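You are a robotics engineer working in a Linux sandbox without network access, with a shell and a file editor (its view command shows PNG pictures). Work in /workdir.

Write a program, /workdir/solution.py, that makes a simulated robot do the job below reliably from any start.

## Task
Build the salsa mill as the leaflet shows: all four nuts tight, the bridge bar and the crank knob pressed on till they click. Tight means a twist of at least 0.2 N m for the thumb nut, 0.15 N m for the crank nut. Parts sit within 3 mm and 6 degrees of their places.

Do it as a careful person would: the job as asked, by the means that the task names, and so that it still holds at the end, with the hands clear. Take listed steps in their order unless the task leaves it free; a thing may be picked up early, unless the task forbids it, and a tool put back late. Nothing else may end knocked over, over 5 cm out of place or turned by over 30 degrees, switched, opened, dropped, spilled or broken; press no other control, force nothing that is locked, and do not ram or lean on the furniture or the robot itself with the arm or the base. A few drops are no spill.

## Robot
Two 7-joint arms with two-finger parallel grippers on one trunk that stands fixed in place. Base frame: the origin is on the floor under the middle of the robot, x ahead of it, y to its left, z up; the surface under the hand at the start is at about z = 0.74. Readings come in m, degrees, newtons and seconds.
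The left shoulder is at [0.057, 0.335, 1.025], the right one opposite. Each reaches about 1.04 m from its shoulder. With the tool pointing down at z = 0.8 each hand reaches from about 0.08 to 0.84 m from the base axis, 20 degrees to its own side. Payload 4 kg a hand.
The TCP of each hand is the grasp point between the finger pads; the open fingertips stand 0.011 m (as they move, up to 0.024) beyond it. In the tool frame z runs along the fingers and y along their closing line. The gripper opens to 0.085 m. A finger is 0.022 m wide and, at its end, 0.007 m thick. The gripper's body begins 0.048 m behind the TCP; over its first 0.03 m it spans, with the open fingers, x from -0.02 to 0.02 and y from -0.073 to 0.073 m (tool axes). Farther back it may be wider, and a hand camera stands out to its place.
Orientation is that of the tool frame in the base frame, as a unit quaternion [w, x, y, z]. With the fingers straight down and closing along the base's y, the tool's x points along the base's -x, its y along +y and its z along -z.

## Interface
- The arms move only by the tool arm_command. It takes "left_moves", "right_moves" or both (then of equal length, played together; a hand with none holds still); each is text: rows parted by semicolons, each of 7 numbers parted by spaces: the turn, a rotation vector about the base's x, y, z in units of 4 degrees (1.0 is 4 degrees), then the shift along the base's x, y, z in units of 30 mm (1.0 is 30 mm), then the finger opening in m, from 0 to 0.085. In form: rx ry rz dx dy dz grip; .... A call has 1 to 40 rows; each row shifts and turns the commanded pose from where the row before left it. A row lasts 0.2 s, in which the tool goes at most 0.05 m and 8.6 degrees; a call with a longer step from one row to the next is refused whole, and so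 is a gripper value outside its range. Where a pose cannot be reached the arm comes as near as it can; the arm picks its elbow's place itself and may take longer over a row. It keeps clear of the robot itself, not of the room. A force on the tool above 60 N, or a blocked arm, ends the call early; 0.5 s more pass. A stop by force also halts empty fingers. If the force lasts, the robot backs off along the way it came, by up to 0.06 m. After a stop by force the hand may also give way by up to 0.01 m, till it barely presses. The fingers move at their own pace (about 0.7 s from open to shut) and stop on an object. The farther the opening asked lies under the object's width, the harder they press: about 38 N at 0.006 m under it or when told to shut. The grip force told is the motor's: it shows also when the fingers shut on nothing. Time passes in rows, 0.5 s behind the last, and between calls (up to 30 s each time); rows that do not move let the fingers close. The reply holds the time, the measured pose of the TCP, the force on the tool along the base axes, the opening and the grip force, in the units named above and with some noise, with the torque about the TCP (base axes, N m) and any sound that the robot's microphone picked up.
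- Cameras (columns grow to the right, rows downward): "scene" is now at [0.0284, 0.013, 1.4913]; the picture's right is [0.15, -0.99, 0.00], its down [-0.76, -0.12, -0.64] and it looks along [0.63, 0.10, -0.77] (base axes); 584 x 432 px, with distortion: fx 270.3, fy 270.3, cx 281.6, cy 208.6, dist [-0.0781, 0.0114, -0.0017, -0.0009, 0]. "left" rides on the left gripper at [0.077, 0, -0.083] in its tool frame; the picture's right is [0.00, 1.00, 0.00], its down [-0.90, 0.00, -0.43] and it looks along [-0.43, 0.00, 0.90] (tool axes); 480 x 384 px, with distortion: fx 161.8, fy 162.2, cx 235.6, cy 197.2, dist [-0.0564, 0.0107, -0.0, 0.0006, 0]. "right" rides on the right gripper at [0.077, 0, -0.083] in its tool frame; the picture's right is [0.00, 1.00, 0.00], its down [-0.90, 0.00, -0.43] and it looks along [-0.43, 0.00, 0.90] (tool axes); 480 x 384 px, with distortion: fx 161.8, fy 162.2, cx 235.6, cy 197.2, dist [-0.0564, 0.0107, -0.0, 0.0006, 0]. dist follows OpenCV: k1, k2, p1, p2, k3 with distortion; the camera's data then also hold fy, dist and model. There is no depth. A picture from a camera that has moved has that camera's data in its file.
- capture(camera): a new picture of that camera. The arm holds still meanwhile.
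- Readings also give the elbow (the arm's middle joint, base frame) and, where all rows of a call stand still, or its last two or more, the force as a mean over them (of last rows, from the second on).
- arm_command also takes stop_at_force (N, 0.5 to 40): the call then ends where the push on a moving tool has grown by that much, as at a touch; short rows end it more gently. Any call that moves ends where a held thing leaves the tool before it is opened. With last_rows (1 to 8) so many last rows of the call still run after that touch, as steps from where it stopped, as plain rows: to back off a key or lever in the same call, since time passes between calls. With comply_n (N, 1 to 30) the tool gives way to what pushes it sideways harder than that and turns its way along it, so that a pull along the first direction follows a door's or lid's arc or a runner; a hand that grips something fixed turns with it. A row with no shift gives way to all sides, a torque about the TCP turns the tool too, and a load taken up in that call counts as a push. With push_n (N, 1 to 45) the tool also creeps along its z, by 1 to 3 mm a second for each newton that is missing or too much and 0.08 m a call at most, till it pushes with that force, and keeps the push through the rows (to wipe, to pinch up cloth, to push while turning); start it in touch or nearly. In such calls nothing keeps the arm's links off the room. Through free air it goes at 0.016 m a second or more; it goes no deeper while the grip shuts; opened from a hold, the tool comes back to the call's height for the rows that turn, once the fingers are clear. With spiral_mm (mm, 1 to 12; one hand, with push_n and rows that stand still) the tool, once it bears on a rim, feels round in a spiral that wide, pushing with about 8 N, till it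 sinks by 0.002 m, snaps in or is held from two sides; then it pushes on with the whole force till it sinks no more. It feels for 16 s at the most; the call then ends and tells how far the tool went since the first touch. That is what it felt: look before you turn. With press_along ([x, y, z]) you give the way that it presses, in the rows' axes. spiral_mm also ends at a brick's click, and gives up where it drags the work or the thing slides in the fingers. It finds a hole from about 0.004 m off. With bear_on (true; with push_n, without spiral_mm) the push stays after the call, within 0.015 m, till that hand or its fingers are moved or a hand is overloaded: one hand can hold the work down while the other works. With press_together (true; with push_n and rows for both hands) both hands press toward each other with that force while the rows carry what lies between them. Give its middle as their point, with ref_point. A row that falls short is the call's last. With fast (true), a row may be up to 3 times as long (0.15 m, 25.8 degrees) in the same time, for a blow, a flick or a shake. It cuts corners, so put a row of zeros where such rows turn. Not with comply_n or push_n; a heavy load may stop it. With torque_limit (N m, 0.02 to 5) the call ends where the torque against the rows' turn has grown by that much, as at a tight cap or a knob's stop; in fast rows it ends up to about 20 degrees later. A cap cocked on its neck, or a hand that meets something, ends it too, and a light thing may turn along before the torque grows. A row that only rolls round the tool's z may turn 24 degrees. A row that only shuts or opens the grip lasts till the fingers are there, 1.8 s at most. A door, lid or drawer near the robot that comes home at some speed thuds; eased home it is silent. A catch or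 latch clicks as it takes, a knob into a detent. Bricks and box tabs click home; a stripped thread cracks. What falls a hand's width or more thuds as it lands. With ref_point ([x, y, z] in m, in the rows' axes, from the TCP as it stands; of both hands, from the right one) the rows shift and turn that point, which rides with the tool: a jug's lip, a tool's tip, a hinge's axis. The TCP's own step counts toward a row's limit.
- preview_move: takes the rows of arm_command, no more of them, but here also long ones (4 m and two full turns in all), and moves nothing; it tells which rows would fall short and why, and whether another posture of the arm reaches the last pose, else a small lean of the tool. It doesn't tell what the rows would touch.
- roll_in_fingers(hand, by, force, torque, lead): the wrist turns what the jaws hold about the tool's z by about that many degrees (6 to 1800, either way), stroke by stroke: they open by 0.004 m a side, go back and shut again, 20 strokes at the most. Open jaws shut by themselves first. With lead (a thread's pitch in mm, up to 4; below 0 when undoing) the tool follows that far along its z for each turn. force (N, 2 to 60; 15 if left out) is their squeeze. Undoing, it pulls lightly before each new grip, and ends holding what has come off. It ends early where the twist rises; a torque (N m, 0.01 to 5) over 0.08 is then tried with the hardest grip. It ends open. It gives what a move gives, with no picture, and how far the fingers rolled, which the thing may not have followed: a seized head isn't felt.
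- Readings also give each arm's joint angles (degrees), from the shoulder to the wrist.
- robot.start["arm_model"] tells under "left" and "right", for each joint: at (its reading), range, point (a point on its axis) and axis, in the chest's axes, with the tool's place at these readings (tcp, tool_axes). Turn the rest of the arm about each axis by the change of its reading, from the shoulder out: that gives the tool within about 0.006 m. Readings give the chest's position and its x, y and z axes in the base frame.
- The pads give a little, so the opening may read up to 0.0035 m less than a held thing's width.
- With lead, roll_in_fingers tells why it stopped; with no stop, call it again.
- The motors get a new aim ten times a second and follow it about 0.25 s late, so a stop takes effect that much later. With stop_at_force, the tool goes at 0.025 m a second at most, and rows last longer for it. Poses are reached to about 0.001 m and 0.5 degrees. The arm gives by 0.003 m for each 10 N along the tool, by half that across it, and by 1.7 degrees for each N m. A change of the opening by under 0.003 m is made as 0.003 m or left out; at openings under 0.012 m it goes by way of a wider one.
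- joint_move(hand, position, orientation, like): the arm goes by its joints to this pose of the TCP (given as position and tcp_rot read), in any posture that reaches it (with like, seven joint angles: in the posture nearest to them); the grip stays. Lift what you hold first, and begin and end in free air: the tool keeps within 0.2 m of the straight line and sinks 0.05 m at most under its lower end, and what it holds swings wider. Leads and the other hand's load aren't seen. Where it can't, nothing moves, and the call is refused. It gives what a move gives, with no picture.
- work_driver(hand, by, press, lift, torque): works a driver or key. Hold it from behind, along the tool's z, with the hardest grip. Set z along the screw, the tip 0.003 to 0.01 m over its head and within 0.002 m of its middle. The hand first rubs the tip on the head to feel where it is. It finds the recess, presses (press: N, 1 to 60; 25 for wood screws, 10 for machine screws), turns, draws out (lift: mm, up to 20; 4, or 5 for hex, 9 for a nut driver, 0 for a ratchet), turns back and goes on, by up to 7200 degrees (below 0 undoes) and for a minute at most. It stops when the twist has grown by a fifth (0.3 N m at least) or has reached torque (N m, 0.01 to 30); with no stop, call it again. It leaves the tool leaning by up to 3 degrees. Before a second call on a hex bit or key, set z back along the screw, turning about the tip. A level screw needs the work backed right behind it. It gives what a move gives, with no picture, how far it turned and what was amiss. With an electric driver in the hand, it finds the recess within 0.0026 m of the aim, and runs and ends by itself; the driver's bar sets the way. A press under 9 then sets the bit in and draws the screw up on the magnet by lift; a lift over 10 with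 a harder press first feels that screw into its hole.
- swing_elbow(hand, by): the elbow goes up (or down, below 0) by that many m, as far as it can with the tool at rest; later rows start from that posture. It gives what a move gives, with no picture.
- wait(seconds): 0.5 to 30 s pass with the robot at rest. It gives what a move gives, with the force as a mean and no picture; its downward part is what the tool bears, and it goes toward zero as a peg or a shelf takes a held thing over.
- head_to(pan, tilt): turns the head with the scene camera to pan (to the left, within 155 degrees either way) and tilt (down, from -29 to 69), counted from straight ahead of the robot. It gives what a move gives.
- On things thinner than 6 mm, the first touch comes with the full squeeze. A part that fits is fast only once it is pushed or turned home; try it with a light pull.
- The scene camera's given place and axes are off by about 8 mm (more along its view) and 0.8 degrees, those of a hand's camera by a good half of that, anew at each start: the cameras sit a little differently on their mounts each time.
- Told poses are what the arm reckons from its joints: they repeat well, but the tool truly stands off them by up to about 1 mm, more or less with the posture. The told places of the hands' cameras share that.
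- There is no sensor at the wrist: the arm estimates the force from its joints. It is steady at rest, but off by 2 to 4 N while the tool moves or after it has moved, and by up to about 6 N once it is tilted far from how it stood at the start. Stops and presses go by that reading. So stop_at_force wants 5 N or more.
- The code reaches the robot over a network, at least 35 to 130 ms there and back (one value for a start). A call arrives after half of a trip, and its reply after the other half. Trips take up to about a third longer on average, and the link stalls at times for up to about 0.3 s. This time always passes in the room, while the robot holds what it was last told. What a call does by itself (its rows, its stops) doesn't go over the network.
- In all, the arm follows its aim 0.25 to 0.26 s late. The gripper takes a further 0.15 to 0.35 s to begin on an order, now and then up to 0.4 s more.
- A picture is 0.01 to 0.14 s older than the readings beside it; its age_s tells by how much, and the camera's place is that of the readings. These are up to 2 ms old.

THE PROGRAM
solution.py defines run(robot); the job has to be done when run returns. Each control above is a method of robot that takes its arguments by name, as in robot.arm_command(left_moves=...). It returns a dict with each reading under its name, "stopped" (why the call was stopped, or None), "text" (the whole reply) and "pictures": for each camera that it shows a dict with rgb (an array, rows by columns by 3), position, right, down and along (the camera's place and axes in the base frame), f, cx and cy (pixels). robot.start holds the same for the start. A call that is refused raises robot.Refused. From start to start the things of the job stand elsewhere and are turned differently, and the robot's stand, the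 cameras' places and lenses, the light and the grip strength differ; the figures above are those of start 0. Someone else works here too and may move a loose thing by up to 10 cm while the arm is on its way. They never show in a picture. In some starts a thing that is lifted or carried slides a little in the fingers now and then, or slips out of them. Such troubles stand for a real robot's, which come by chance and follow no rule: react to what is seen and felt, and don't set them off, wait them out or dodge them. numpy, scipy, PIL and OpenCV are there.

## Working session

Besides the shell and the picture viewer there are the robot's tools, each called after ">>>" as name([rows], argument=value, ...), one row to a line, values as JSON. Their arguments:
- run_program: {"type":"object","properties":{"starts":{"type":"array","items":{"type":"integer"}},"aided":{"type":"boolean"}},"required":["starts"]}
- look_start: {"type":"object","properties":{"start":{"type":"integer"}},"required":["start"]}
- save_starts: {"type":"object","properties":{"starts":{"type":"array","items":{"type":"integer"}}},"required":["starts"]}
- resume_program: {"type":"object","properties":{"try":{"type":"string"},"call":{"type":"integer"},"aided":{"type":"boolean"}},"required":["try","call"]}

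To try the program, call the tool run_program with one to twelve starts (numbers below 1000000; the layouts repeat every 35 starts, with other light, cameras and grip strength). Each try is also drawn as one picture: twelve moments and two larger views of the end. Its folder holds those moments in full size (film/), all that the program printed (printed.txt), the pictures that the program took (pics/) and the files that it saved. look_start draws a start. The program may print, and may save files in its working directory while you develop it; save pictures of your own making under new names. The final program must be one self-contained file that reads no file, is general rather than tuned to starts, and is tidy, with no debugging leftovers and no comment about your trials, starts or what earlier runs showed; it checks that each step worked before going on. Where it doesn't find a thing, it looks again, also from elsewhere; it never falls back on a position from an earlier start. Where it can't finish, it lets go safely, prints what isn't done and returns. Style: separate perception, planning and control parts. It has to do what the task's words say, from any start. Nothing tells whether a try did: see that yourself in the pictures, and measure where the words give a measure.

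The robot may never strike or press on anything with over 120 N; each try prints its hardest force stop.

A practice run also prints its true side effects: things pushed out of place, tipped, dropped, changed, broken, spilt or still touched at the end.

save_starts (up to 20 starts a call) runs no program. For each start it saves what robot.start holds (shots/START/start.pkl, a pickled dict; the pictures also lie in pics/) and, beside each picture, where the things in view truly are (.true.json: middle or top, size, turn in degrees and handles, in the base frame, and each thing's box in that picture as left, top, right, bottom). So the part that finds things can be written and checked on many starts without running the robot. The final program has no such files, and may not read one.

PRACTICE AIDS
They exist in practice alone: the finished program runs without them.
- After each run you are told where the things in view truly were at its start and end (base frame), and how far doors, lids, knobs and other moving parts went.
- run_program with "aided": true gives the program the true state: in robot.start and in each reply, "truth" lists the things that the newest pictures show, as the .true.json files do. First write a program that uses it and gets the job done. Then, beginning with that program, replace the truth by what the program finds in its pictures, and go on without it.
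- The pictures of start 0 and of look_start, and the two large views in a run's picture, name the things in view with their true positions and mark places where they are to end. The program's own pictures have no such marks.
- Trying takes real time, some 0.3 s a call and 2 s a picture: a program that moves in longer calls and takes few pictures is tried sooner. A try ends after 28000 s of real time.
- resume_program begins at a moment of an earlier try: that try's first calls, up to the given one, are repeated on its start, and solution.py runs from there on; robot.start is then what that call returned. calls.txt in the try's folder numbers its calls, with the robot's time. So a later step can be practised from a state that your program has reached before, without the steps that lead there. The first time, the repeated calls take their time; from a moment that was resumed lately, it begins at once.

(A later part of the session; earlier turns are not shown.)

```bash
cd /workdir; cat src/c_models.py
```

```text
# ======================================================================================
# The things of the job
# ======================================================================================

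TABLE_Z, BOARD_Z = 0.740, 0.752
ROD_CIRCLE = 80
RODS = [tuple(ROD_CIRCLE * heading(angle)[:2]) for angle in (90, 210, 330)]

# Tones (brightness, redness, yellowness; see View.tones) with their spreads.
TONES = {"table": ((0, 0, 0), (0.22, 0.07, 0.09)), "wood": ((0.7, 0.23, 0.41), (0.25, 0.07, 0.09)),
         "red": ((0.2, 0.9, 0.28), (0.5, 0.25, 0.18)), "white": ((1.0, 0.01, 0.02), (0.35, 0.08, 0.1)),
         "steel": ((0.5, 0.04, 0.06), (0.35, 0.08, 0.12)), "black": ((-0.5, 0.05, 0.08), (0.25, 0.13, 0.2)),
         "brown": ((0.35, 0.28, 0.45), (0.3, 0.07, 0.1)), "yellow": ((0.35, 0.26, 1.2), (0.5, 0.1, 0.3)),
         "brass": ((0.35, 0.23, 0.82), (0.5, 0.1, 0.2))}


class Kind:
    """A sort of thing.

    period: the turn about its z that leaves it alike; 0 if it is round.
    rests: the ways it can lie, as tilt and azimuth of the direction in it that then points up; usual ones first.
    roundish: seen from above it is so nearly round that its yaw takes a search of its own.
    either_end: it is alike upside down.
    """

    def __init__(self, name, tone, shape, period=0, rests=(0,), count=1, roundish=False, either_end=False):
        self.name, self.tone, self.shape, self.period, self.count = name, tone, shape, period, count
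        self.roundish, self.either_end = roundish, either_end
        rests = [rest if isinstance(rest, tuple) else (rest, 0) for rest in rests]
        self.rests = [turn(UP, about) @ turn(Y_AXIS, tilt) @ UP for tilt, about in rests]


def nut_shape(bore, head):
    return Shape([Lathe([(bore, 0), (8, 0), (8, 6), (head, 6), (head, 16), (bore, 16)])], step=1.2)


def board_shape(middle, fittings):
    """A board with its pegs and blocks, in the frame of the part that lies 12 mm above it on those blocks."""
    return Shape([Box((*middle, -18), (310, 340, 12)), *fittings], step=6)


BASE = Kind("base", "white", Shape([
    Lathe([(0, 0), (97, 0), (100, 3.5), (100, 19.5), (0, 19.5)]), tube(39.3, 42.5, 19.5, 23.5),
    *[pin(4, 19.5, 148, at, 1.2) for at in RODS]], step=3), period=120, roundish=True)
BOWL = Kind("bowl", "white", Shape([
    Lathe([(0, 0), (36, 0), (50, 30), (50, 58), (46.4, 58), (46.4, 30), (31, 6), (0, 6)])], step=3), rests=(0, 65, 180))
LEG = Kind("leg", "brown", Shape([tube(4.7, 10.8, 0, 100)]), rests=(0, 90), count=3, either_end=True)
RING = Kind("ring", "red", Shape([
    Lathe([(55, 0), (71, 0), (71, 8), (57, 8), (55, 6)]), *[tube(5, 12.6, 0, 8, at) for at in RODS],
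    *[Box((x, y, 12), (6, 5, 8)) for x in (-67, 67) for y in (-10, 10)]], step=2.5),
    period=360, rests=(0, 180), roundish=True)
THUMB_NUT = Kind("thumb nut", "brass", nut_shape(4.4, 12.5), rests=(0, 90, 180), count=3)
HOPPER = Kind("hopper", "steel", Shape([
    Lathe([(43.6, 0), (52, 0), (54, 3), (54, 20), (61, 20), (61, 23), (57, 24), (67.6, 60), (64.5, 60), (51.2, 20),
           (51.2, 4), (43.6, 4)]),
    *[Box((x, 0, 58.5), (25, 23.6, 3)) for x in (-77.5, 77.5)], *[pin(3, 60, 74, (x, 0), 1) for x in (-80, 80)],
    *[Box((x, 0, 23), (14, 10, 5)) for x in (-64, 64)]], step=3),
    period=180, rests=(0, (70, 90), (168, 90)), roundish=True)
SIEVE = Kind("sieve", "white", Shape([pin(49.3, 0, 3), pin(7.7, 3, 26, chamfer=1.5)], step=2.5), rests=(0, 152))
ROTOR = Kind("rotor", "yellow", Shape([
    Lathe([(9.3, 0), (13, 0), (13, 30), (0, 30), (0, 26), (9.3, 26)]), pin(6.2, 30, 66), Box((0, 0, 70), (8, 8, 8)),
    pin(2.4, 74, 86, chamfer=0.7),
    *[Box((28 * side, 0, 8.6), (34, 25.8, 2.6), turn(X_AXIS, 32 * side)) for side in (-1, 1)]]),
    period=180, rests=(0, (90, 90)))
SPRING = Kind("spring", "steel", Shape([tube(7.4, 9.8, 0, 22)], step=1.2), rests=(0, 90), either_end=True)
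BAR = Kind("bar", "red", Shape([Box((0, 0, 4), (180, 26, 8))],
                               [pin(7.5, 0, 8), *[pin(3.7, 0, 8, (x, 0)) for x in (-80, 80)]]),
           period=180, rests=(0, (90, 90)), either_end=True)
CRANK = Kind("crank", "white", Shape([Box((32, 0, 4), (86, 22, 8)), pin(3.7, 8, 32, (64, 0), 1)],
                                     [Box((0, 0, 4), (9.3, 9.3, 8))], step=1.5),
             period=360, rests=(0, (99, 90), (99, -90), 162))
KNOB = Kind("knob", "red", Shape([
    Lathe([(4.5, 0), (10.3, 0), (10.8, 23), (14, 33), (14, 38), (8.5, 44), (0, 44), (0, 26), (4.5, 26)])], step=1.5),
    rests=(83.6, 0, 180))
CRANK_NUT = Kind("crank nut", "black", nut_shape(3.6, 13.2), rests=(0, 90, 180))
PARTS = [BASE, RING, BAR, HOPPER, BOWL, SIEVE, CRANK, LEG, ROTOR, KNOB, THUMB_NUT, CRANK_NUT, SPRING]

LEAFLET = Kind("leaflet", "white", Shape([Box((77, 0, 131), (4, 424, 302), turn(Y_AXIS, 30))], step=8), period=360)
BOARDS = {
    RING: Kind("ring's board", "wood", board_shape((51, -57), [
        *[pin(3, -12, 6, (x, -191)) for x in (-75, -15, 45)], *[pin(3, -12, 18, (175, y)) for y in (-41, 19, 79)],
        *[Box(63 * heading(angle) - 6 * UP, (15, 15, 12)) for angle in (30, 150, 270)]]), period=360),
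    BAR: Kind("bar's board", "wood", board_shape((60, 144), [
        pin(5, -12, 6, (46, 60)), pin(7, -12, 6, (161, 125)), pin(3, -12, 6, (180, 280)), pin(3, -12, 6, (180, 220)),
        *[Box((x, 0, -6), (12, 34, 12)) for x in (-47, 47, 135, 175)]]), period=360),
}
STORED_BESIDE = {RING: {LEG: [(175, y, -12) for y in (-41, 19, 79)]}, BAR: {CRANK: [(122, 0, 0)]}}


def tip_depth(opening):
    """How far the fingertips stand beyond the TCP; the fingers swing on links."""
    link = 57 * MM
    return 24.3 * MM - link + np.sqrt(link ** 2 - (opening / 2 - 6 * MM) ** 2)


def hand_boxes(opening):
    """The gripper with its camera and wrist as boxes in the tool frame; the two pads come first."""
    half, tip = opening / 2 / MM, tip_depth(opening) / MM
    pads, links = [], []
    for side in (-1, 1):
        pads.append(Box((0, side * (half + 3.6), tip - 19), (22, 7.2, 38)))
        links.append(Box((0, side * (half + 10), tip - 23), (22, 6.5, 36)))
        links.append(Box((0, side * (half + 16), tip - 47.5), (28, 30, 13)))
        for (y0, z0), (y1, z1), width in (((half + 27, tip - 50), (57 + half / 5, -62 - half * 0.6), 36),
                                          ((half + 7, tip - 44), (13, -68), 39)):
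            slant = turn(X_AXIS, np.degrees(np.arctan2(z1 - z0, side * (y1 - y0))))
            links.append(Box((0, side * (y0 + y1) / 2, (z0 + z1) / 2),
                             (width, np.hypot(y1 - y0, z1 - z0) + 10, 13), slant))
    body = [Box((0, 0, -60), (40, 58, 24)), Box((0, 0, -85), (40, 112, 30)), Box((0, 0, -130), (76, 76, 64)),
            Box((-44, 0, -102), (29, 36, 41)), Box((53, 0, -153), (40, 98, 30)), Box((0, 0, -250), (84, 84, 180)),
            Box((70, 0, -104), (56, 30, 44))]
    return pads + links + body
```

```bash
cd /workdir; cat src/d_view.py src/e_calibrate.py
```

```text
# ======================================================================================
# Perception: pictures
# ======================================================================================

NOMINAL_MOUNT = Pose([0.077, 0, -0.083], turn(Y_AXIS, -25.5) @ turn(UP, 90))


class Camera:
    """What is learnt about a hand camera: where it sits on its tool, and how it shows the table's grey."""

    def __init__(self):
        self.mount, self.grey = NOMINAL_MOUNT, np.zeros(3, np.float32)


class View:
    """One picture of a hand camera. It is placed from the TCP reading, in the frame that the arm moves in."""

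    def __init__(self, picture, camera, tcp, opening):
        self.rgb, self.camera, self.opening = np.ascontiguousarray(picture["rgb"]), camera, opening
        axes = Rotation.from_matrix(np.array([picture["right"], picture["down"], picture["along"]]).T).as_matrix()
        self.tool = Pose(tcp, axes @ NOMINAL_MOUNT.R.T)
        self.matrix = np.array([[picture["f"], 0, picture["cx"]],
                                [0, picture.get("fy", picture["f"]), picture["cy"]], [0, 0, 1.0]])
        self.distortion = np.array(picture.get("dist", np.zeros(5)), float)

    @property
    def pose(self):
        return self.tool @ self.camera.mount

    def channels(self):
        """Brightness and two colour differences, for finding edges."""
        mixing = np.array([[0.25, 0.5, 0.25], [0.9, -0.9, 0], [0.4, 0.4, -0.8]])
        return cv2.transform(cv2.GaussianBlur(self.rgb.astype(np.float32), (0, 0), 0.5), mixing)

    def tones(self, colours):
        """Logarithmic brightness, redness and yellowness of an image, counted from the table's grey."""
        mixing = np.array([[1 / 3, 1 / 3, 1 / 3], [1, -1, 0], [0, 1, -1]])
        return cv2.transform(np.log(colours.astype(np.float32) + 6), mixing) - self.camera.grey

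    def project(self, points):
        """Pixels of points; those behind the camera or far off its axis come out far outside."""
        local = self.pose.local(points).reshape(-1, 3)
        x, y = (local[:, :2] / np.maximum(local[:, 2:], 1e-3)).T
        r2 = x * x + y * y
        k1, k2, p1, p2, k3 = self.distortion
        gain = 1 + r2 * (k1 + r2 * (k2 + r2 * k3))
        u = (x * gain + 2 * p1 * x * y + p2 * (r2 + 2 * x * x)) * self.matrix[0, 0] + self.matrix[0, 2]
        v = (y * gain + p1 * (r2 + 2 * y * y) + 2 * p2 * x * y) * self.matrix[1, 1] + self.matrix[1, 2]
        return np.where(((local[:, 2] > 0.01) & (r2 < 5))[:, None], np.c_[u, v], -1000.0)

    def bearings(self, pixels):
        """Unit rays through pixels, in the camera's axes."""
        flat = cv2.undistortPointsIter(np.array(pixels, float).reshape(-1, 1, 2), self.matrix, self.distortion,
                                       None, None, (cv2.TERM_CRITERIA_COUNT, 25, 0)).reshape(-1, 2)
        return unit(np.c_[flat, np.ones(len(flat))])

    def at_height(self, pixels, z):
        rays = self.bearings(pixels) @ self.pose.R.T
        return self.pose.p + rays * ((z - self.pose.p[2]) / np.minimum(rays[:, 2], -1e-3))[:, None]

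    def free_range(self):
        """Per pixel, how far the camera sees before the hand is in the way; 0 along the picture's border."""
        rows, columns = self.rgb.shape[:2]
        grid = np.stack(np.meshgrid(np.arange(1, columns, 3), np.arange(1, rows, 3)), axis=-1)
        camera = self.tool.inverse() @ self.pose
        rays = self.bearings(grid) @ camera.R.T
        ranges = np.min([box.first_hit(camera.p, rays) for box in hand_boxes(self.opening)[:-1]], axis=0)
        ranges = np.minimum(ranges, 9).reshape(grid.shape[:2]).astype(np.float32)
        ranges = cv2.erode(cv2.resize(ranges, (columns, rows), interpolation=cv2.INTER_NEAREST), np.ones((3, 3)))
        return np.pad(ranges[5:-5, 5:-5], 5).astype(np.float16)

    def shows(self, points, others=()):
        """Which points lie in the picture, hidden neither by the hand nor by other (shape, pose) pairs."""
        columns, rows = np.clip(self.project(points) + 0.5, 0, np.array(self.rgb.shape[1::-1]) - 1).astype(int).T
        seen = self.free_range[rows, columns] > 0.99 * norm(points - self.pose.p, axis=1)
        for shape, pose in others:
            if seen.any():
                eye = pose.local(self.pose.p)
                seen[seen] = shape.first_hit(eye, pose.local(points[seen]) - eye) > 0.99
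        return seen


def sample(image, pixels):
    """Interpolates an image at an array of pixel positions (rows, columns, 2)."""
    return cv2.remap(image, pixels.astype(np.float32), None, cv2.INTER_CUBIC, borderMode=cv2.BORDER_REPLICATE)


class Edges:
    """The visible edges of a posed shape in some views, with the contrast steps found across each.

    For every edge point, `offsets` and `strengths` list the steps along its normal in the picture,
    and `motion` tells how many pixels it moves along that normal for a small shift and turn of the shape.
    """

    PEAKS = 5

    def __init__(self, shape, pose, views, reach, others=(), pivot=None):
        self.centre = pose.apply(shape.middle if pivot is None else pivot)
        found = [self.measure(shape, pose, view, reach, others) for view in views]
        found = [part for part in found if part is not None]
        self.count = sum(len(part[0]) for part in found)
        if self.count:
            self.motion, self.offsets, self.strengths, self.outline = map(np.concatenate, zip(*found))

    def measure(self, shape, pose, view, reach, others):
        points, tangents, normals, outline = shape.edges(pose.local(view.pose.p))
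        points, tangents, normals = pose.apply(points), tangents @ pose.R.T, normals @ pose.R.T
        pixels = view.project(points)
        slopes = np.stack([(view.project(points + step) - pixels) / 1e-4 for step in np.eye(3) * 1e-4], axis=2)
        along = np.einsum("nij,nj->ni", slopes, tangents)
        keep = view.shows(points, others) & (norm(along, axis=1) > 0.2 * norm(slopes, axis=(1, 2)))
        if not keep.any():
            return None
        points, normals, outline, pixels, slopes, along = (a[keep] for a in (points, normals, outline, pixels, slopes,
                                                                             unit(along)))
        across = along[:, ::-1] * [1, -1]
        per_shift = np.einsum("ni,nij->nj", across, slopes)
        outward = np.where((per_shift * normals).sum(1) < 0, -1.0, 1.0)[:, None]
        across, per_shift = across * outward, per_shift * outward
        steps = np.arange(-reach - 1.25, reach + 1.3, 0.5)
        line = pixels[:, None] + steps[None, :, None] * across[:, None]
        profile = sum(sample(view.channels, line + side * along[:, None]) for side in (-1, 0, 1)) / 3
        slope = norm(profile[:, 3:] - profile[:, :-3], axis=2) / 1.5
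        left, middle, right = slope[:, :-2], slope[:, 1:-1], slope[:, 2:]
        height = np.where((middle >= left) & (middle > right), middle, 0)
        place = steps[1:-4] + 0.75 + 0.25 * (left - right) / np.minimum(left - 2 * middle + right, -1e-6)
        best = np.argsort(-height, axis=1)[:, :self.PEAKS]
        height, place = np.take_along_axis(height, best, 1), np.take_along_axis(place, best, 1)
        faint = 1.5 + 0.04 * np.median(profile[..., 0], axis=1, keepdims=True)
        strength = height ** 2 / (height ** 2 + faint ** 2)
        motion = np.c_[per_shift, np.cross(points - self.centre, per_shift)]
        return motion, np.where(height > 0, place, 99), strength, outline

    def support(self, blur, change=np.zeros(6)):
        """Per edge point, how well a contrast step backs it after a small change of pose: 0 to 1."""
        miss = (self.offsets - (self.motion @ change)[:, None]) / blur
        return (self.strengths * np.exp(-0.5 * np.minimum(miss * miss, 50))).max(1)

    def solve(self, prior, offset, blurs):
        """The small change of pose that best explains the steps, under a Gaussian prior on it."""
        change = np.zeros(6)
        for blur in blurs:
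            miss = self.offsets - (self.motion @ change)[:, None]
            weights = self.strengths * np.exp(-0.5 * np.minimum((miss / blur) ** 2, 50))
            weights /= weights.sum(1, keepdims=True) + 0.25
            scale = 0.25 / blur ** 2
            information = (self.motion * weights.sum(1)[:, None]).T @ self.motion * scale + prior
            pull = self.motion.T @ (weights * self.offsets).sum(1) * scale - prior @ offset
            change = np.linalg.solve(information, pull)
        return change


def moved_by(pose, centre, change):
    return pose.turned(spin(change[3:]), centre).shifted(change[:3])


def looseness(xy, z, tilt, yaw, R=np.eye(3)):
    """The information matrix of a prior with these spreads, in the axes R; xy and tilt may be pairs."""
    spread = np.r_[np.broadcast_to(xy, 2), z, np.radians(np.broadcast_to(tilt, 2)), np.radians(yaw)]
    axes = np.kron(np.eye(2), R)
    return axes @ np.diag(1 / spread ** 2) @ axes.T


def refine(shape, pose, views, prior, others=(), blurs=(2.0, 1.0, 0.6), pivot=None):
    """Draws a pose onto the edges in the views; returns it with the share of its edges that are backed.

    The prior bounds the shift of the pivot, a point of the shape, and the turn about it.
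    """
    start, pivot = pose, shape.middle if pivot is None else pivot
    for blur in blurs:
        edges = Edges(shape, pose, views, 2.5 * blur + 1, others, pivot)
        if edges.count < 12:
            return start, 0.0
        offset = np.r_[edges.centre - start.apply(pivot), rotvec_of(pose.R @ start.R.T)]
        change = edges.solve(prior, offset, [blur] * 3 + [blur * 0.8] * 3)
        pose = moved_by(pose, edges.centre, change)
    return pose, float(np.average(edges.support(0.7, change), weights=1 + edges.outline))


def texture_features(view):
    """Bearings and descriptors of the textured spots in the part of a picture that the fingers leave free."""
    grey = cv2.resize(cv2.cvtColor(view.rgb, cv2.COLOR_RGB2GRAY), None, fx=2, fy=2, interpolation=cv2.INTER_CUBIC)
    free = np.zeros(grey.shape, np.uint8)
    free[:int(len(grey) * 0.6)] = 255
    finder = cv2.SIFT_create(1200, contrastThreshold=0.02, enable_precise_upscale=True)
    spots, descriptors = finder.detectAndCompute(grey, free)
    if len(spots) < 2:
        return np.zeros((0, 3)), np.zeros((0, 128), np.float32)
    pixels = (np.array([spot.pt for spot in spots]) + 0.5) / 2 - 0.5
    return view.bearings(pixels), np.sqrt(descriptors / descriptors.sum(1, keepdims=True)).astype(np.float32)


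def calibrate_mount(views):
    """Where a hand camera truly sits on its tool, from spots matched between views.

    Returns the mount and the spread of its position.
    """
    features = [texture_features(view) for view in views]
    matches = [(i, j, *features[i][0][best.queryIdx], *features[j][0][best.trainIdx])
               for i, j in itertools.combinations(range(len(views)), 2)
               if len(features[i][0]) and len(features[j][0]) and norm(views[i].pose.p - views[j].pose.p) > 0.03
               for best, second in cv2.BFMatcher().knnMatch(features[i][1], features[j][1], k=2)
               if best.distance < 0.75 * second.distance]
    if len(matches) < 30:
        return NOMINAL_MOUNT, np.inf
    matches = np.array(matches)
    first, second = matches[:, :2].astype(int).T
    nominal = [view.tool @ NOMINAL_MOUNT for view in views]
    places, axes = np.array([pose.p for pose in nominal]), np.array([pose.R for pose in nominal])
    spread = np.array([4 * MM, 4 * MM, 7 * MM, 0.01, 0.01, 0.01])

    def crossing(error):
        """Per match: by how many pixels its two rays miss each other, their range, and where they meet."""
        eyes, turns = places + axes @ (error * spread)[:3], axes @ spin((error * spread)[3:])
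        a = np.einsum("nij,nj->ni", turns[first], matches[:, 2:5])
        b = np.einsum("nij,nj->ni", turns[second], matches[:, 5:8])
        baseline = eyes[second] - eyes[first]
        plane_a, plane_b, both = np.cross(baseline, b), np.cross(a, baseline), np.cross(a, b)
        miss = (a * plane_a).sum(1) / np.sqrt((plane_a ** 2 + plane_b ** 2).sum(1)) * views[0].matrix[0, 0]
        reach = (plane_a * both).sum(1) / np.maximum((both ** 2).sum(1), 1e-12)
        return miss, reach, eyes[first] + a * reach[:, None]

    error = np.zeros(6)
    miss, reach, _ = crossing(error)
    usable = (np.abs(miss) < 12) & (reach > 0.05) & (reach < 0.6)
    for scale in (3, 1, 0.4, 0.25):
        fit = least_squares(lambda e: np.r_[crossing(e)[0][usable], 0.1 * e], error, loss="cauchy", f_scale=scale)
        error = fit.x
    doubt = 0.3 * np.sqrt(np.diag(np.linalg.pinv(fit.jac.T @ fit.jac))) * spread
    return NOMINAL_MOUNT @ Pose((error * spread)[:3], spin((error * spread)[3:])), norm(doubt[:3])


def table_grey(views):
    """The tone of the table, which makes up most of the darker spots in pictures taken from above."""
    tones = np.vstack([(view.tones(view.rgb[20:230:3, 20:-20:3]) + view.camera.grey).reshape(-1, 3) for view in views])
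    darkest, darker = np.percentile(tones[:, 0], [5, 40])
    return np.median(tones[(tones[:, 0] >= darkest) & (tones[:, 0] <= darker)], axis=0)
```

```bash
cd /workdir; cat src/f_layers.py src/g_search.py src/h_scene.py
```

```text
# ======================================================================================
# Perception: finding things
# ======================================================================================

def tone_belief(tones, name, backdrop):
    """How surely tones are of this name rather than of their backdrop: 0 to 1."""
    own, other = (np.exp(-0.5 * (((tones - TONES[key][0]) / TONES[key][1]) ** 2).sum(-1)) for key in (name, backdrop))
    return own / (own + other + 0.02)


@functools.cache
def top_view(kind, up):
    """What shows from above of a thing that rests with this direction up, counted from the level it rests on.

    Returns its pose, points on its level edges with their directions, and points on its faces, innermost first.
    """
    R = shortest_turn(np.array(up), UP)
    shape = kind.shape
    pose = Pose([*-(R @ shape.middle)[:2], -(shape.cloud @ R[2]).min()], R)
    eye = pose.local(UP * 3 + X_AXIS * MM)
    points, tangents, _, outline = shape.edges(eye)
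    points, tangents = pose.apply(points), tangents @ R.T
    faces = np.vstack([body.surface(shape.step) for body in shape.bodies])
    faces = pose.apply(faces[shape.first_hit(eye, faces - eye) > 1 - 0.3 * MM / 3])
    faces = faces[faces[:, 2] < 0.11]
    depth = cKDTree(points[:, :2]).query(faces[:, :2])[0]
    order = np.argsort(-np.minimum(depth, 12 * MM) + 0.01 * faces[:, 2])[:max(len(faces) // 2, 1)]
    level = np.flatnonzero((np.abs(tangents[:, 2]) < 0.7) & (points[:, 2] < 0.11))
    level = level[spread_out(len(level), 96)]
    return pose, points[level], np.arctan2(tangents[level, 1], tangents[level, 0]), faces[order[spread_out(len(order), 16)]]


def spread_out(total, count):
    """Indices of which every leading run is spread evenly over the total."""
    return (np.arange(count) * 0.618034 % 1 * total).astype(int)


class Layers:
    """Views projected onto level planes and merged, so that whatever lies in a plane shows sharply in it.

    Each cell holds a tone and the doubled direction of the edge through it, both as small integers.
    """

    CELL = np.array([2, 2, 4]) * MM
    COARSE = 4
    TONE_SCALE, EDGE_SCALE = 60, 120

    def __init__(self, views, low, high):
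        self.low = np.array(low, float)
        self.size = np.ceil((np.array(high) - self.low) / self.CELL / [self.COARSE, self.COARSE, 1]).astype(int)
        self.size *= [self.COARSE, self.COARSE, 1]
        self.strides = np.array([self.size[1], 1, self.size[0] * self.size[1]])
        self.ticks = [self.low[i] + np.arange(self.size[i]) * self.CELL[i] for i in (0, 1)]
        sources = [(view, view.tones(cv2.GaussianBlur(view.rgb.astype(np.float32), (0, 0), 0.6))) for view in views]
        self.cells = np.concatenate([self.merge(sources, self.low[2] + level * self.CELL[2]).reshape(-1, 5)
                                     for level in range(self.size[2])])
        wooden = tone_belief(self.level(BOARD_Z)[..., :3] / self.TONE_SCALE, "wood", "table") > 0.5
        self.wood = (cv2.blur(wooden.astype(np.float32), (25, 25)) > 0.4).astype(np.uint8)
        self.believed = None, None

    def merge(self, sources, z):
        coarse = self.COARSE
        ticks = [fine.reshape(-1, coarse).mean(1) for fine in self.ticks]
        grid = np.stack(np.meshgrid(*ticks, [z], indexing="ij"), axis=-1)[:, :, 0]
        total, weights = np.zeros((*self.size[:2], 5), np.float32), np.full((*self.size[:2], 1), 1e-3, np.float32)
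        for view, tones in sources:
            eye = view.pose.p
            rows, columns = (np.flatnonzero(np.abs(ticks[i] - eye[i]) < 1.3 * (eye[2] - z)) for i in (0, 1))
            if len(rows) < 3 or len(columns) < 3:
                continue
            points = grid[rows[0]:rows[-1] + 1, columns[0]:columns[-1] + 1]
            shown = view.shows(points.reshape(-1, 3)).reshape(points.shape[:2]).astype(np.uint8)
            weight = cv2.erode(shown, np.ones((3, 3))) * (0.3 / norm(points - eye, axis=2)) ** 5
            maps = np.dstack([view.project(points).reshape(*points.shape[:2], 2), weight]).astype(np.float32)
            maps = cv2.resize(maps, None, fx=coarse, fy=coarse)
            flat = cv2.remap(tones, np.ascontiguousarray(maps[..., :2]), None, cv2.INTER_LINEAR)
            by_x, by_y = cv2.Sobel(flat, -1, 0, 1, scale=1 / 8), cv2.Sobel(flat, -1, 1, 0, scale=1 / 8)
            xx, yy, xy = (cv2.transform(a * b, np.array([[1, 0.5, 0.5]])) for a, b in ((by_x, by_x), (by_y, by_y),
                                                                                      (by_x, by_y)))
            power = xx + yy + 0.07 ** 2
            window = np.s_[rows[0] * coarse:(rows[-1] + 1) * coarse, columns[0] * coarse:(columns[-1] + 1) * coarse]
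            total[window] += np.dstack([flat, (xx - yy) / power, 2 * xy / power]) * maps[..., 2:]
            weights[window] += maps[..., 2:]
        return np.clip(total / weights * np.float32([self.TONE_SCALE] * 3 + [self.EDGE_SCALE] * 2), -127, 127).astype(np.int8)

    def index(self, offsets):
        return np.round(offsets / self.CELL).astype(int) @ self.strides

    def position(self, index):
        level, rest = np.divmod(index, self.strides[2])
        return self.low + np.stack([*np.divmod(rest, self.strides[0]), level], axis=-1) * self.CELL

    def level(self, z):
        first = self.index(UP * (z - self.low[2]))
        return self.cells[first:first + self.strides[2]].reshape(*self.size[:2], 5)

    def belief(self, tone):
        """Per cell, how surely it has this tone: 0 to 255."""
        if tone != self.believed[0]:
            steps = (np.arange(64, dtype=np.uint8) * 4 + 2).view(np.int8) / self.TONE_SCALE
            tones = np.stack(np.meshgrid(steps, steps, steps, indexing="ij"), axis=-1)
            table = np.uint8([tone_belief(tones, tone, backdrop) * 255 for backdrop in ("table", "wood")])
            on_wood = np.tile(self.wood.ravel(), self.size[2])
            self.believed = tone, table[(on_wood, *(self.cells[:, :3].view(np.uint8).T >> 2))]
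        return self.believed[1]

    def table_bounds(self):
        """The table's front edge and its right and left ends, from the long straight edges at its level."""
        running = self.level(TABLE_Z)[..., 3] / self.EDGE_SCALE
        x, y = self.ticks
        rows = np.percentile(ndimage.maximum_filter1d(running, 7, axis=0)[:, np.abs(y) < 0.45], 25, axis=1)
        front = x[np.argmax(rows * (x < 0.55))] if rows[x < 0.55].max() > 0.3 else x[0]
        columns = np.percentile(ndimage.maximum_filter1d(-running, 7, axis=1)[(x > front) & (x < 0.9)], 25, axis=0)
        ends = np.r_[y[0], y[(columns > 0.4) & (np.abs(y) > 0.4)], y[-1]]
        return front, ends[ends < 0].max(), ends[ends > 0].min()

    def matches(self, kind, up, yaws, highest, free):
        """Scores and poses for a thing that rests with this direction up, no higher than given, at free cells."""
        pose, points, directions, faces = top_view(kind, tuple(up))
        belief = self.belief(kind.tone)
        first = self.index(faces[0] * UP)
        levels = int((highest - self.low[2]) / self.CELL[2]) + 1
        window = np.s_[first:first + levels * self.strides[2]]
        anchors = first + np.flatnonzero((belief[window] > 100) & free[window])
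        if not len(anchors):
            return []
        found, wanted = [], max(30, 900 // len(yaws))
        for yaw in yaws:
            R = turn(UP, yaw)
            feet = anchors - self.index(R @ faces[0])
            to_faces, to_edges = self.index(faces @ R.T), self.index(points @ R.T)
            doubled = 2 * (directions + np.radians(yaw))
            tone, edge = np.zeros((2, len(feet)), np.float32)
            for stage in range(4):
                some_faces, some = np.s_[(0, 2, 4, 8)[stage]:2 << stage], np.s_[(0, 8, 24, 48)[stage]:(8, 24, 48, 96)[stage]]
                tone += belief.take(feet[:, None] + to_faces[some_faces], mode="clip").sum(1) / 255
                cells = self.cells.take(feet[:, None] + to_edges[some], axis=0, mode="clip")
                edge -= (cells[..., 3] @ np.cos(doubled[some]) + cells[..., 4] @ np.sin(doubled[some])) / self.EDGE_SCALE
                score = edge / some.stop * (0.3 + 0.7 * tone / some_faces.stop)
                keep = max(len(feet) // 6, 2 * wanted)
                if len(feet) > keep:
                    best = np.argpartition(-score, keep)[:keep]
                    feet, tone, edge, score = feet[best], tone[best], edge[best], score[best]
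            found += [(score[i], feet[i], yaw) for i in np.argsort(-score)[:wanted]]
        best_by_place = {}
        for score, foot, yaw in sorted(found):
            best_by_place[tuple(self.position(foot) // 0.008), yaw // 30] = score, foot, yaw
        return [(score, upright(self.position(foot), yaw) @ pose)
                for score, foot, yaw in sorted(best_by_place.values(), reverse=True)[:150]]


class Thing:
    """A thing of some kind at a pose. Its score tells how well the pictures back that pose.

    Once it is built in, its host is the thing that it sits on.
    """

    def __init__(self, kind, pose, score=1.0):
        self.kind, self.pose, self.score, self.host = kind, pose, score, None

    @property
    def middle(self):
        return self.pose.apply(self.kind.shape.middle)

    @property
    def cloud(self):
        return self.pose.apply(self.kind.shape.cloud)

    def near(self, other, gap=0.0):
        return norm(self.middle - other.middle) < self.kind.shape.radius + other.kind.shape.radius + gap

    def clashes(self, other):
        """Whether this thing would be in the other one, have its very edges, or lie behind the leaflet."""
        if other.kind.tone == "wood" or not self.near(other):
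            return False
        if other.kind is LEAFLET:
            x, y, z = other.pose.local(self.cloud).T
            return ((x > 0.6 * z + 0.008) & (np.abs(y) < 0.25)).any()
        edges = self.pose.apply(self.kind.shape.points)
        return np.isfinite(cKDTree(other.cloud).query(edges, distance_upper_bound=3.5 * MM)[0]).mean() > 0.35

    def rest_error(self, rest):
        """The least turn that brings this direction of the thing, or one alike to it, straight up."""
        up = self.pose.R[2]
        if self.kind.either_end and up[2] < 0:
            rest = -rest
        period = self.kind.period or 1e-6
        rest = turn(UP, round((azimuth(up) - azimuth(rest)) / period) * period) @ rest
        return shortest_turn(self.pose.R @ rest, UP)


def blockers(thing, things):
    """The (shape, pose) pairs that may hide some of a thing."""
    return [(other.kind.shape, other.pose) for other in things
            if other is not thing and other.kind.tone != "wood" and other.near(thing, 0.1)]


def best_views(thing, views, count):
    points = thing.cloud[spread_out(len(thing.kind.shape.cloud), 30)]
    worth = [view.shows(points).mean() / norm(view.pose.p - thing.middle) ** 2 for view in views]
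    return [views[i] for i in np.argsort(worth)[::-1][:count] if worth[i] > 0]


def best_yaw(thing, views, others):
    """The thing's pose turned about its own axis to where the edges back it best."""
    def backing(pose):
        edges = Edges(thing.kind.shape, pose, views, 4, others)
        return edges.support(1.5).mean() if edges.count else 0
    return max((thing.pose @ upright((0, 0, 0), yaw) for yaw in np.arange(0, thing.kind.period, 5)), key=backing)


def tone_share(thing, views, others):
    """The share of a thing's visible surface that has its kind's tone."""
    shape, (middle, spread) = thing.kind.shape, TONES[thing.kind.tone]
    points = shape.cloud[spread_out(len(shape.cloud), 300)]
    alike = [np.zeros(1)]
    for view in views:
        eye = thing.pose.local(view.pose.p)
        facing = thing.pose.apply(points[shape.first_hit(eye, points - eye) > 0.998])
        pixels = view.project(facing[view.shows(facing, others)])
        if len(pixels):
            tones = view.tones(sample(view.rgb, pixels[None]))[0]
            alike.append(norm((tones - middle) / spread, axis=1) < 2.5)
    return np.concatenate(alike).mean()


def fit_thing(kind, pose, views, known, any_yaw=False):
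    """The thing that the views show near a pose; one that all but rests flat is taken to rest flat."""
    thing = Thing(kind, pose)
    views, others = best_views(thing, views, 5), blockers(thing, known)
    prior = looseness(5 * MM, 4 * MM, 12, 12)
    if any_yaw:
        thing.pose, _ = refine(kind.shape, pose, views, prior, others, blurs=(2.5, 1.2))
        thing.pose = best_yaw(thing, views[:3], others)
    thing.pose, thing.score = refine(kind.shape, thing.pose, views, prior, others, blurs=(3.0, 2.0, 1.2, 0.8, 0.6))
    error = min((thing.rest_error(rest) for rest in kind.rests), key=turn_angle)
    if turn_angle(error) < min(np.degrees(2 * MM / kind.shape.radius), 8):
        thing.pose, thing.score = refine(kind.shape, thing.pose.turned(error, thing.middle), views,
                                         looseness(2 * MM, 2 * MM, 0.05, 3), others, blurs=(0.8, 0.6))
    thing.score *= min(1, 0.4 + tone_share(thing, views[:3], others))
    thing.score *= 1 if turn_angle(thing.rest_error(kind.rests[0])) < 15 else 0.9
    return thing


def leaning(kind):
    """Directions of a thing that point up when it leans on a board's edge or a peg."""
    most = min(np.degrees(np.arctan2(BOARD_Z - TABLE_Z, kind.shape.radius)), 45)
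    ups = {}
    for rest in kind.rests[:2 if kind.shape.radius < 0.06 else 1]:
        for angle, about in itertools.product((most / 2, most), range(0, 360, 45) if kind.period else (90, 270)):
            up = shortest_turn(UP, rest) @ turn(heading(about), angle) @ UP
            ups[tuple(up) if kind.period else round(angle_between(up, UP))] = up
    return list(ups.values())


class Search:
    """A search for things within a box of space, in some views, beside the things that are known."""

    PLAUSIBLE = 0.38

    def __init__(self, views, low, high, known=(), ruled_out=()):
        self.views, self.low, self.high = views, np.array(low), np.array(high)
        self.known, self.ruled_out = list(known), ruled_out

    def layers(self):
        return Layers(self.views, self.low, self.high)

    def free_cells(self):
        """The cells within the box that no known thing takes up."""
        layers = self.layers
        taken = np.zeros(layers.size[[2, 0, 1]], bool)
        for thing in self.known:
            cells = np.round((thing.cloud - layers.low) / layers.CELL).astype(int)
            x, y, z = cells[((cells >= 0) & (cells < layers.size)).all(1)].T
            for rise, dx, dy in itertools.product((0,) if thing.kind.tone == "wood" else (-1, 0, 1), (-1, 0), (-1, 0)):
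                taken[np.clip(z + rise, 0, len(taken) - 1), x + dx, y + dy] = True
        inside = [(self.low[i] <= layers.ticks[i]) & (layers.ticks[i] <= self.high[i]) for i in (0, 1)]
        return (~taken & inside[0][:, None] & inside[1]).ravel()

    def guesses(self, kind, ups, highest, count, yaws=None):
        """The most promising poses for a thing that rests with one of these directions up."""
        matches, free = [], self.free_cells() if ups else None
        for up in ups:
            span = 360 if abs(up[2]) < 0.9999 else 0 if kind.roundish else kind.period
            step = np.clip(np.degrees(5 * MM / kind.shape.radius), 3, 20) * (8 if kind.roundish else 1)
            matches += self.layers.matches(kind, up, yaws or np.arange(0, max(span, 1), step), highest, free)
        picked = []
        for score, pose in sorted(matches, key=lambda match: -match[0]):
            if len(picked) == count or score < 0.12:
                break
            guess = Thing(kind, pose, score)
            twins = [other for other in picked if norm((other.middle - guess.middle)[:2]) < kind.shape.radius * 0.7]
            if len(twins) < 3 and all(angle_between(other.pose.axis, pose.axis) > 25
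                                      or abs(other.middle[2] - guess.middle[2]) > 7 * MM for other in twins):
                picked.append(guess)
        return [guess.pose for guess in picked]

    def is_new(self, thing, found):
        return (thing.score > self.PLAUSIBLE and thing.cloud[:, 2].min() > TABLE_Z - 6 * MM
                and not any(map(thing.clashes, self.known + found))
                and not any(other.kind is thing.kind and norm(other.middle - thing.middle) < 0.012
                            for other in self.ruled_out))

    def find(self, kind, count=1, expected=(), highest=BOARD_Z + 0.014):
        """Up to count things of a kind: first where they are expected, then resting in ever less usual ways."""
        fits, found = [fit_thing(kind, pose, self.views, self.known) for pose in expected], []
        sure = 0.5 if kind.shape.radius > 0.04 else 0.64
        for ups in ([], kind.rests[:1], kind.rests[1:], leaning(kind)):
            fits += [fit_thing(kind, pose, self.views, self.known, kind.roundish)
                     for pose in self.guesses(kind, ups, highest, 3 * count + 3)]
            found = []
            for thing in sorted(fits, key=lambda fit: -fit.score):
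                if len(found) < count and self.is_new(thing, found):
                    found.append(thing)
            if len(found) == count and found[-1].score > sure:
                break
        note("find", kind.name, len(fits), [(round(t.score, 2), mm(t.middle), round(t.pose.tilt)) for t in sorted(fits, key=lambda fit: -fit.score)[:count + 1]], len(found))  #DEV
        self.known += found
        return found


# ======================================================================================
# Perception: the scene
# ======================================================================================

class Load:
    """A thing between the fingers: its pose in the tool's frame, and the point of it that they pinch."""

    def __init__(self, thing, hold, grasp):
        self.thing, self.hold, self.width, self.pinched = thing, hold, grasp.width, grasp.pinched

    def measure(self, view, known):
        """Finds the thing in the hand, where it may have slid or swung; tells whether it is there."""
        shape, pose = self.thing.kind.shape, view.tool @ self.hold
        closing, others = view.tool.R[:, 1], blockers(Thing(self.thing.kind, pose), known)
        axes = upright((0, 0, 0), azimuth(closing) - 90).R
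        prior = looseness((0.6 * MM, 0.7 * MM), 2.5 * MM, (2.5, 5), 2.5, axes)

        def fit(slide, swing):
            seed = pose.turned(turn(closing, swing), pose.apply(self.pinched)).raised(-slide * MM)
            found, score = refine(shape, seed, [view], prior, others, (2.5, 1.5, 1, 0.6), self.pinched)
            return score - 0.04 * bool(slide or swing) - 0.001 * (abs(slide) + abs(swing)), found

        fits = [fit(slide, 0) for slide in (0, -5, 5, 10, 16, 23)]
        if max(score for score, _ in fits) < 0.55:
            fits += [fit(slide, swing) for slide in (0, 7, 15) for swing in (-45, -28, -13, 13, 28, 45)]
        score, found = max(fits, key=lambda fit: fit[0])
        note("in hand", self.thing.kind.name, round(score, 2), len(fits), mm(found.apply(self.pinched) - pose.apply(self.pinched), 1), np.degrees(rotvec_of(found.R @ pose.R.T) @ axes).round(1))  #DEV
        if score < 0.3:
            return False
        self.hold, self.thing.pose = view.tool.inverse() @ found, found
        return True


class Scene:
    """What is known of the table and the things on it."""

    def __init__(self):
        self.things, self.ruled_out = [], []
        self.low, self.high = np.array([0.24, -0.74, TABLE_Z]), np.array([1.0, 0.82, TABLE_Z + 0.128])

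    def of(self, kind):
        return [thing for thing in self.things if thing.kind is kind]

    def loose(self, kind=None):
        return [thing for thing in self.things if thing.kind in PARTS and thing.kind is not BASE
                and thing.host is None and kind in (None, thing.kind)]

    def carried_by(self, thing):
        """A thing and all that is built onto it."""
        return [thing] + [part for other in self.things if other.host is thing for part in self.carried_by(other)]

    def besides(self, thing):
        left_out = self.carried_by(thing)
        return [other for other in self.things if other not in left_out]

    def shift(self, thing, pose):
        change = pose @ thing.pose.inverse()
        for part in self.carried_by(thing):
            part.pose = change @ part.pose

    def take_stock(self, views):
        """Finds the table's edges, the leaflet, the boards and the parts in views of the whole table."""
        search = Search(views, self.low, self.high)
        self.low[0], self.low[1], self.high[1] = search.layers.table_bounds()
        search.low, search.high = self.low + [0.2, 0, 0], self.high
        for pose in search.guesses(LEAFLET, [UP], TABLE_Z, 1, range(-30, 31, 3)):
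            pose, _ = refine(LEAFLET.shape, pose, views, looseness(0.01, 0.5 * MM, 0.3, 3), blurs=(3, 2, 1))
            search.known.append(Thing(LEAFLET, pose))
        search.low, expected = self.low, {}
        for kind in PARTS:
            found = search.find(kind, kind.count, expected.get(kind, ()))
            board = self.board_under(found[0], views, search.known) if found and kind in BOARDS else None
            if board:
                search.known.append(board)
                expected.update({stored: [board.pose @ Pose(np.array(place) * MM) for place in places]
                                 for stored, places in STORED_BESIDE[kind].items()})
        self.things = search.known

    @staticmethod
    def board_under(part, views, known):
        """The board on whose blocks the ring or the bar lies; it also tells which way round the part is."""
        kind, fits = BOARDS[part.kind], []
        for yaw in range(0, 360, 120 if part.kind is RING else 180):
            board = Thing(kind, upright([*part.pose.p[:2], BOARD_Z + 0.012], part.pose.yaw + yaw))
            board.pose, board.score = refine(kind.shape, board.pose, best_views(board, views, 6),
                                             looseness(4 * MM, 0.1 * MM, 0.02, 2), blockers(board, known), (3, 2, 1))
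            fits.append((board.score, yaw, board))
        score, yaw, board = max(fits)
        note("board", part.kind.name, round(score, 2), yaw, mm(board.pose.p), round(board.pose.yaw))  #DEV
        if score < 0.25:
            return None
        part.pose = part.pose @ upright((0, 0, 0), yaw)
        return board

    def search_near(self, views, point, distance, without=None):
        """A search round a point; by the mill it also covers what may lie on the mill."""
        low, high = np.maximum(point - distance, self.low), np.minimum(point + distance, self.high)
        low[2], high[2] = TABLE_Z, TABLE_Z + 0.3
        return Search(views, low, np.maximum(high, low + 0.04), self.besides(without), self.ruled_out)

    def top_near(self, point):
        """The highest level that something near a point may have come to rest on."""
        tops = [part.cloud[:, 2].max() for base in self.of(BASE) if norm((base.pose.p - point)[:2]) < 0.25
                for part in self.carried_by(base)]
        return max(tops + [BOARD_Z + 0.025])

    def confirm(self, thing, views):
        """Finds a loose thing again in close views, at or near its place; tells whether it is there."""
        search = self.search_near(views, thing.middle, 0.11 + thing.kind.shape.radius, thing)
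        highest = max(thing.cloud[:, 2].min() + 0.01, BOARD_Z + 0.014)
        found = search.find(thing.kind, expected=[thing.pose], highest=highest)
        if found:
            pose = found[0].pose
            if thing.kind.period:
                turns = np.arange(0, 360, thing.kind.period)
                pose = min((pose @ upright((0, 0, 0), yaw) for yaw in turns), key=lambda p: turn_between(p, thing.pose))
            self.shift(thing, pose)
        return bool(found)

    def refresh_neighbours(self, thing, views):
        """Sharpens the poses of the loose things next to one, as far as the views show them well."""
        for other in self.loose():
            if other is not thing and other.near(thing, 0.05):
                fit = fit_thing(other.kind, other.pose, views, self.besides(other))
                if fit.score > 0.6:
                    other.pose = fit.pose

    def follow_mill(self, top, views, load=None):
        """Fits the mill anew, from its base up to the given part; tells whether it stands where it stood."""
        chain = [top]
        while chain[0].host:
            chain.insert(0, chain[0].host)
        scores = []
        for part in chain:
            prior = looseness(2.5 * MM, 1 * MM, 0.15, 1.5) if part.kind is BASE else \
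                looseness(0.7 * MM, 0.3 * MM, 0.7, 4 if part.kind in (ROTOR, CRANK) else 0.7)
            others = blockers(part, self.things + ([load.thing] if load else []))
            pose, score = refine(part.kind.shape, part.pose, views, prior, others)
            note("  mill", part.kind.name, round(score, 2), mm(pose.p - part.pose.p, 1), round(wrap(pose.yaw - part.pose.yaw), 1), round(pose.tilt, 1))  #DEV
            if score > 0.35:
                self.shift(part, pose)
            scores.append(score)
        return max(scores) > 0.4
```

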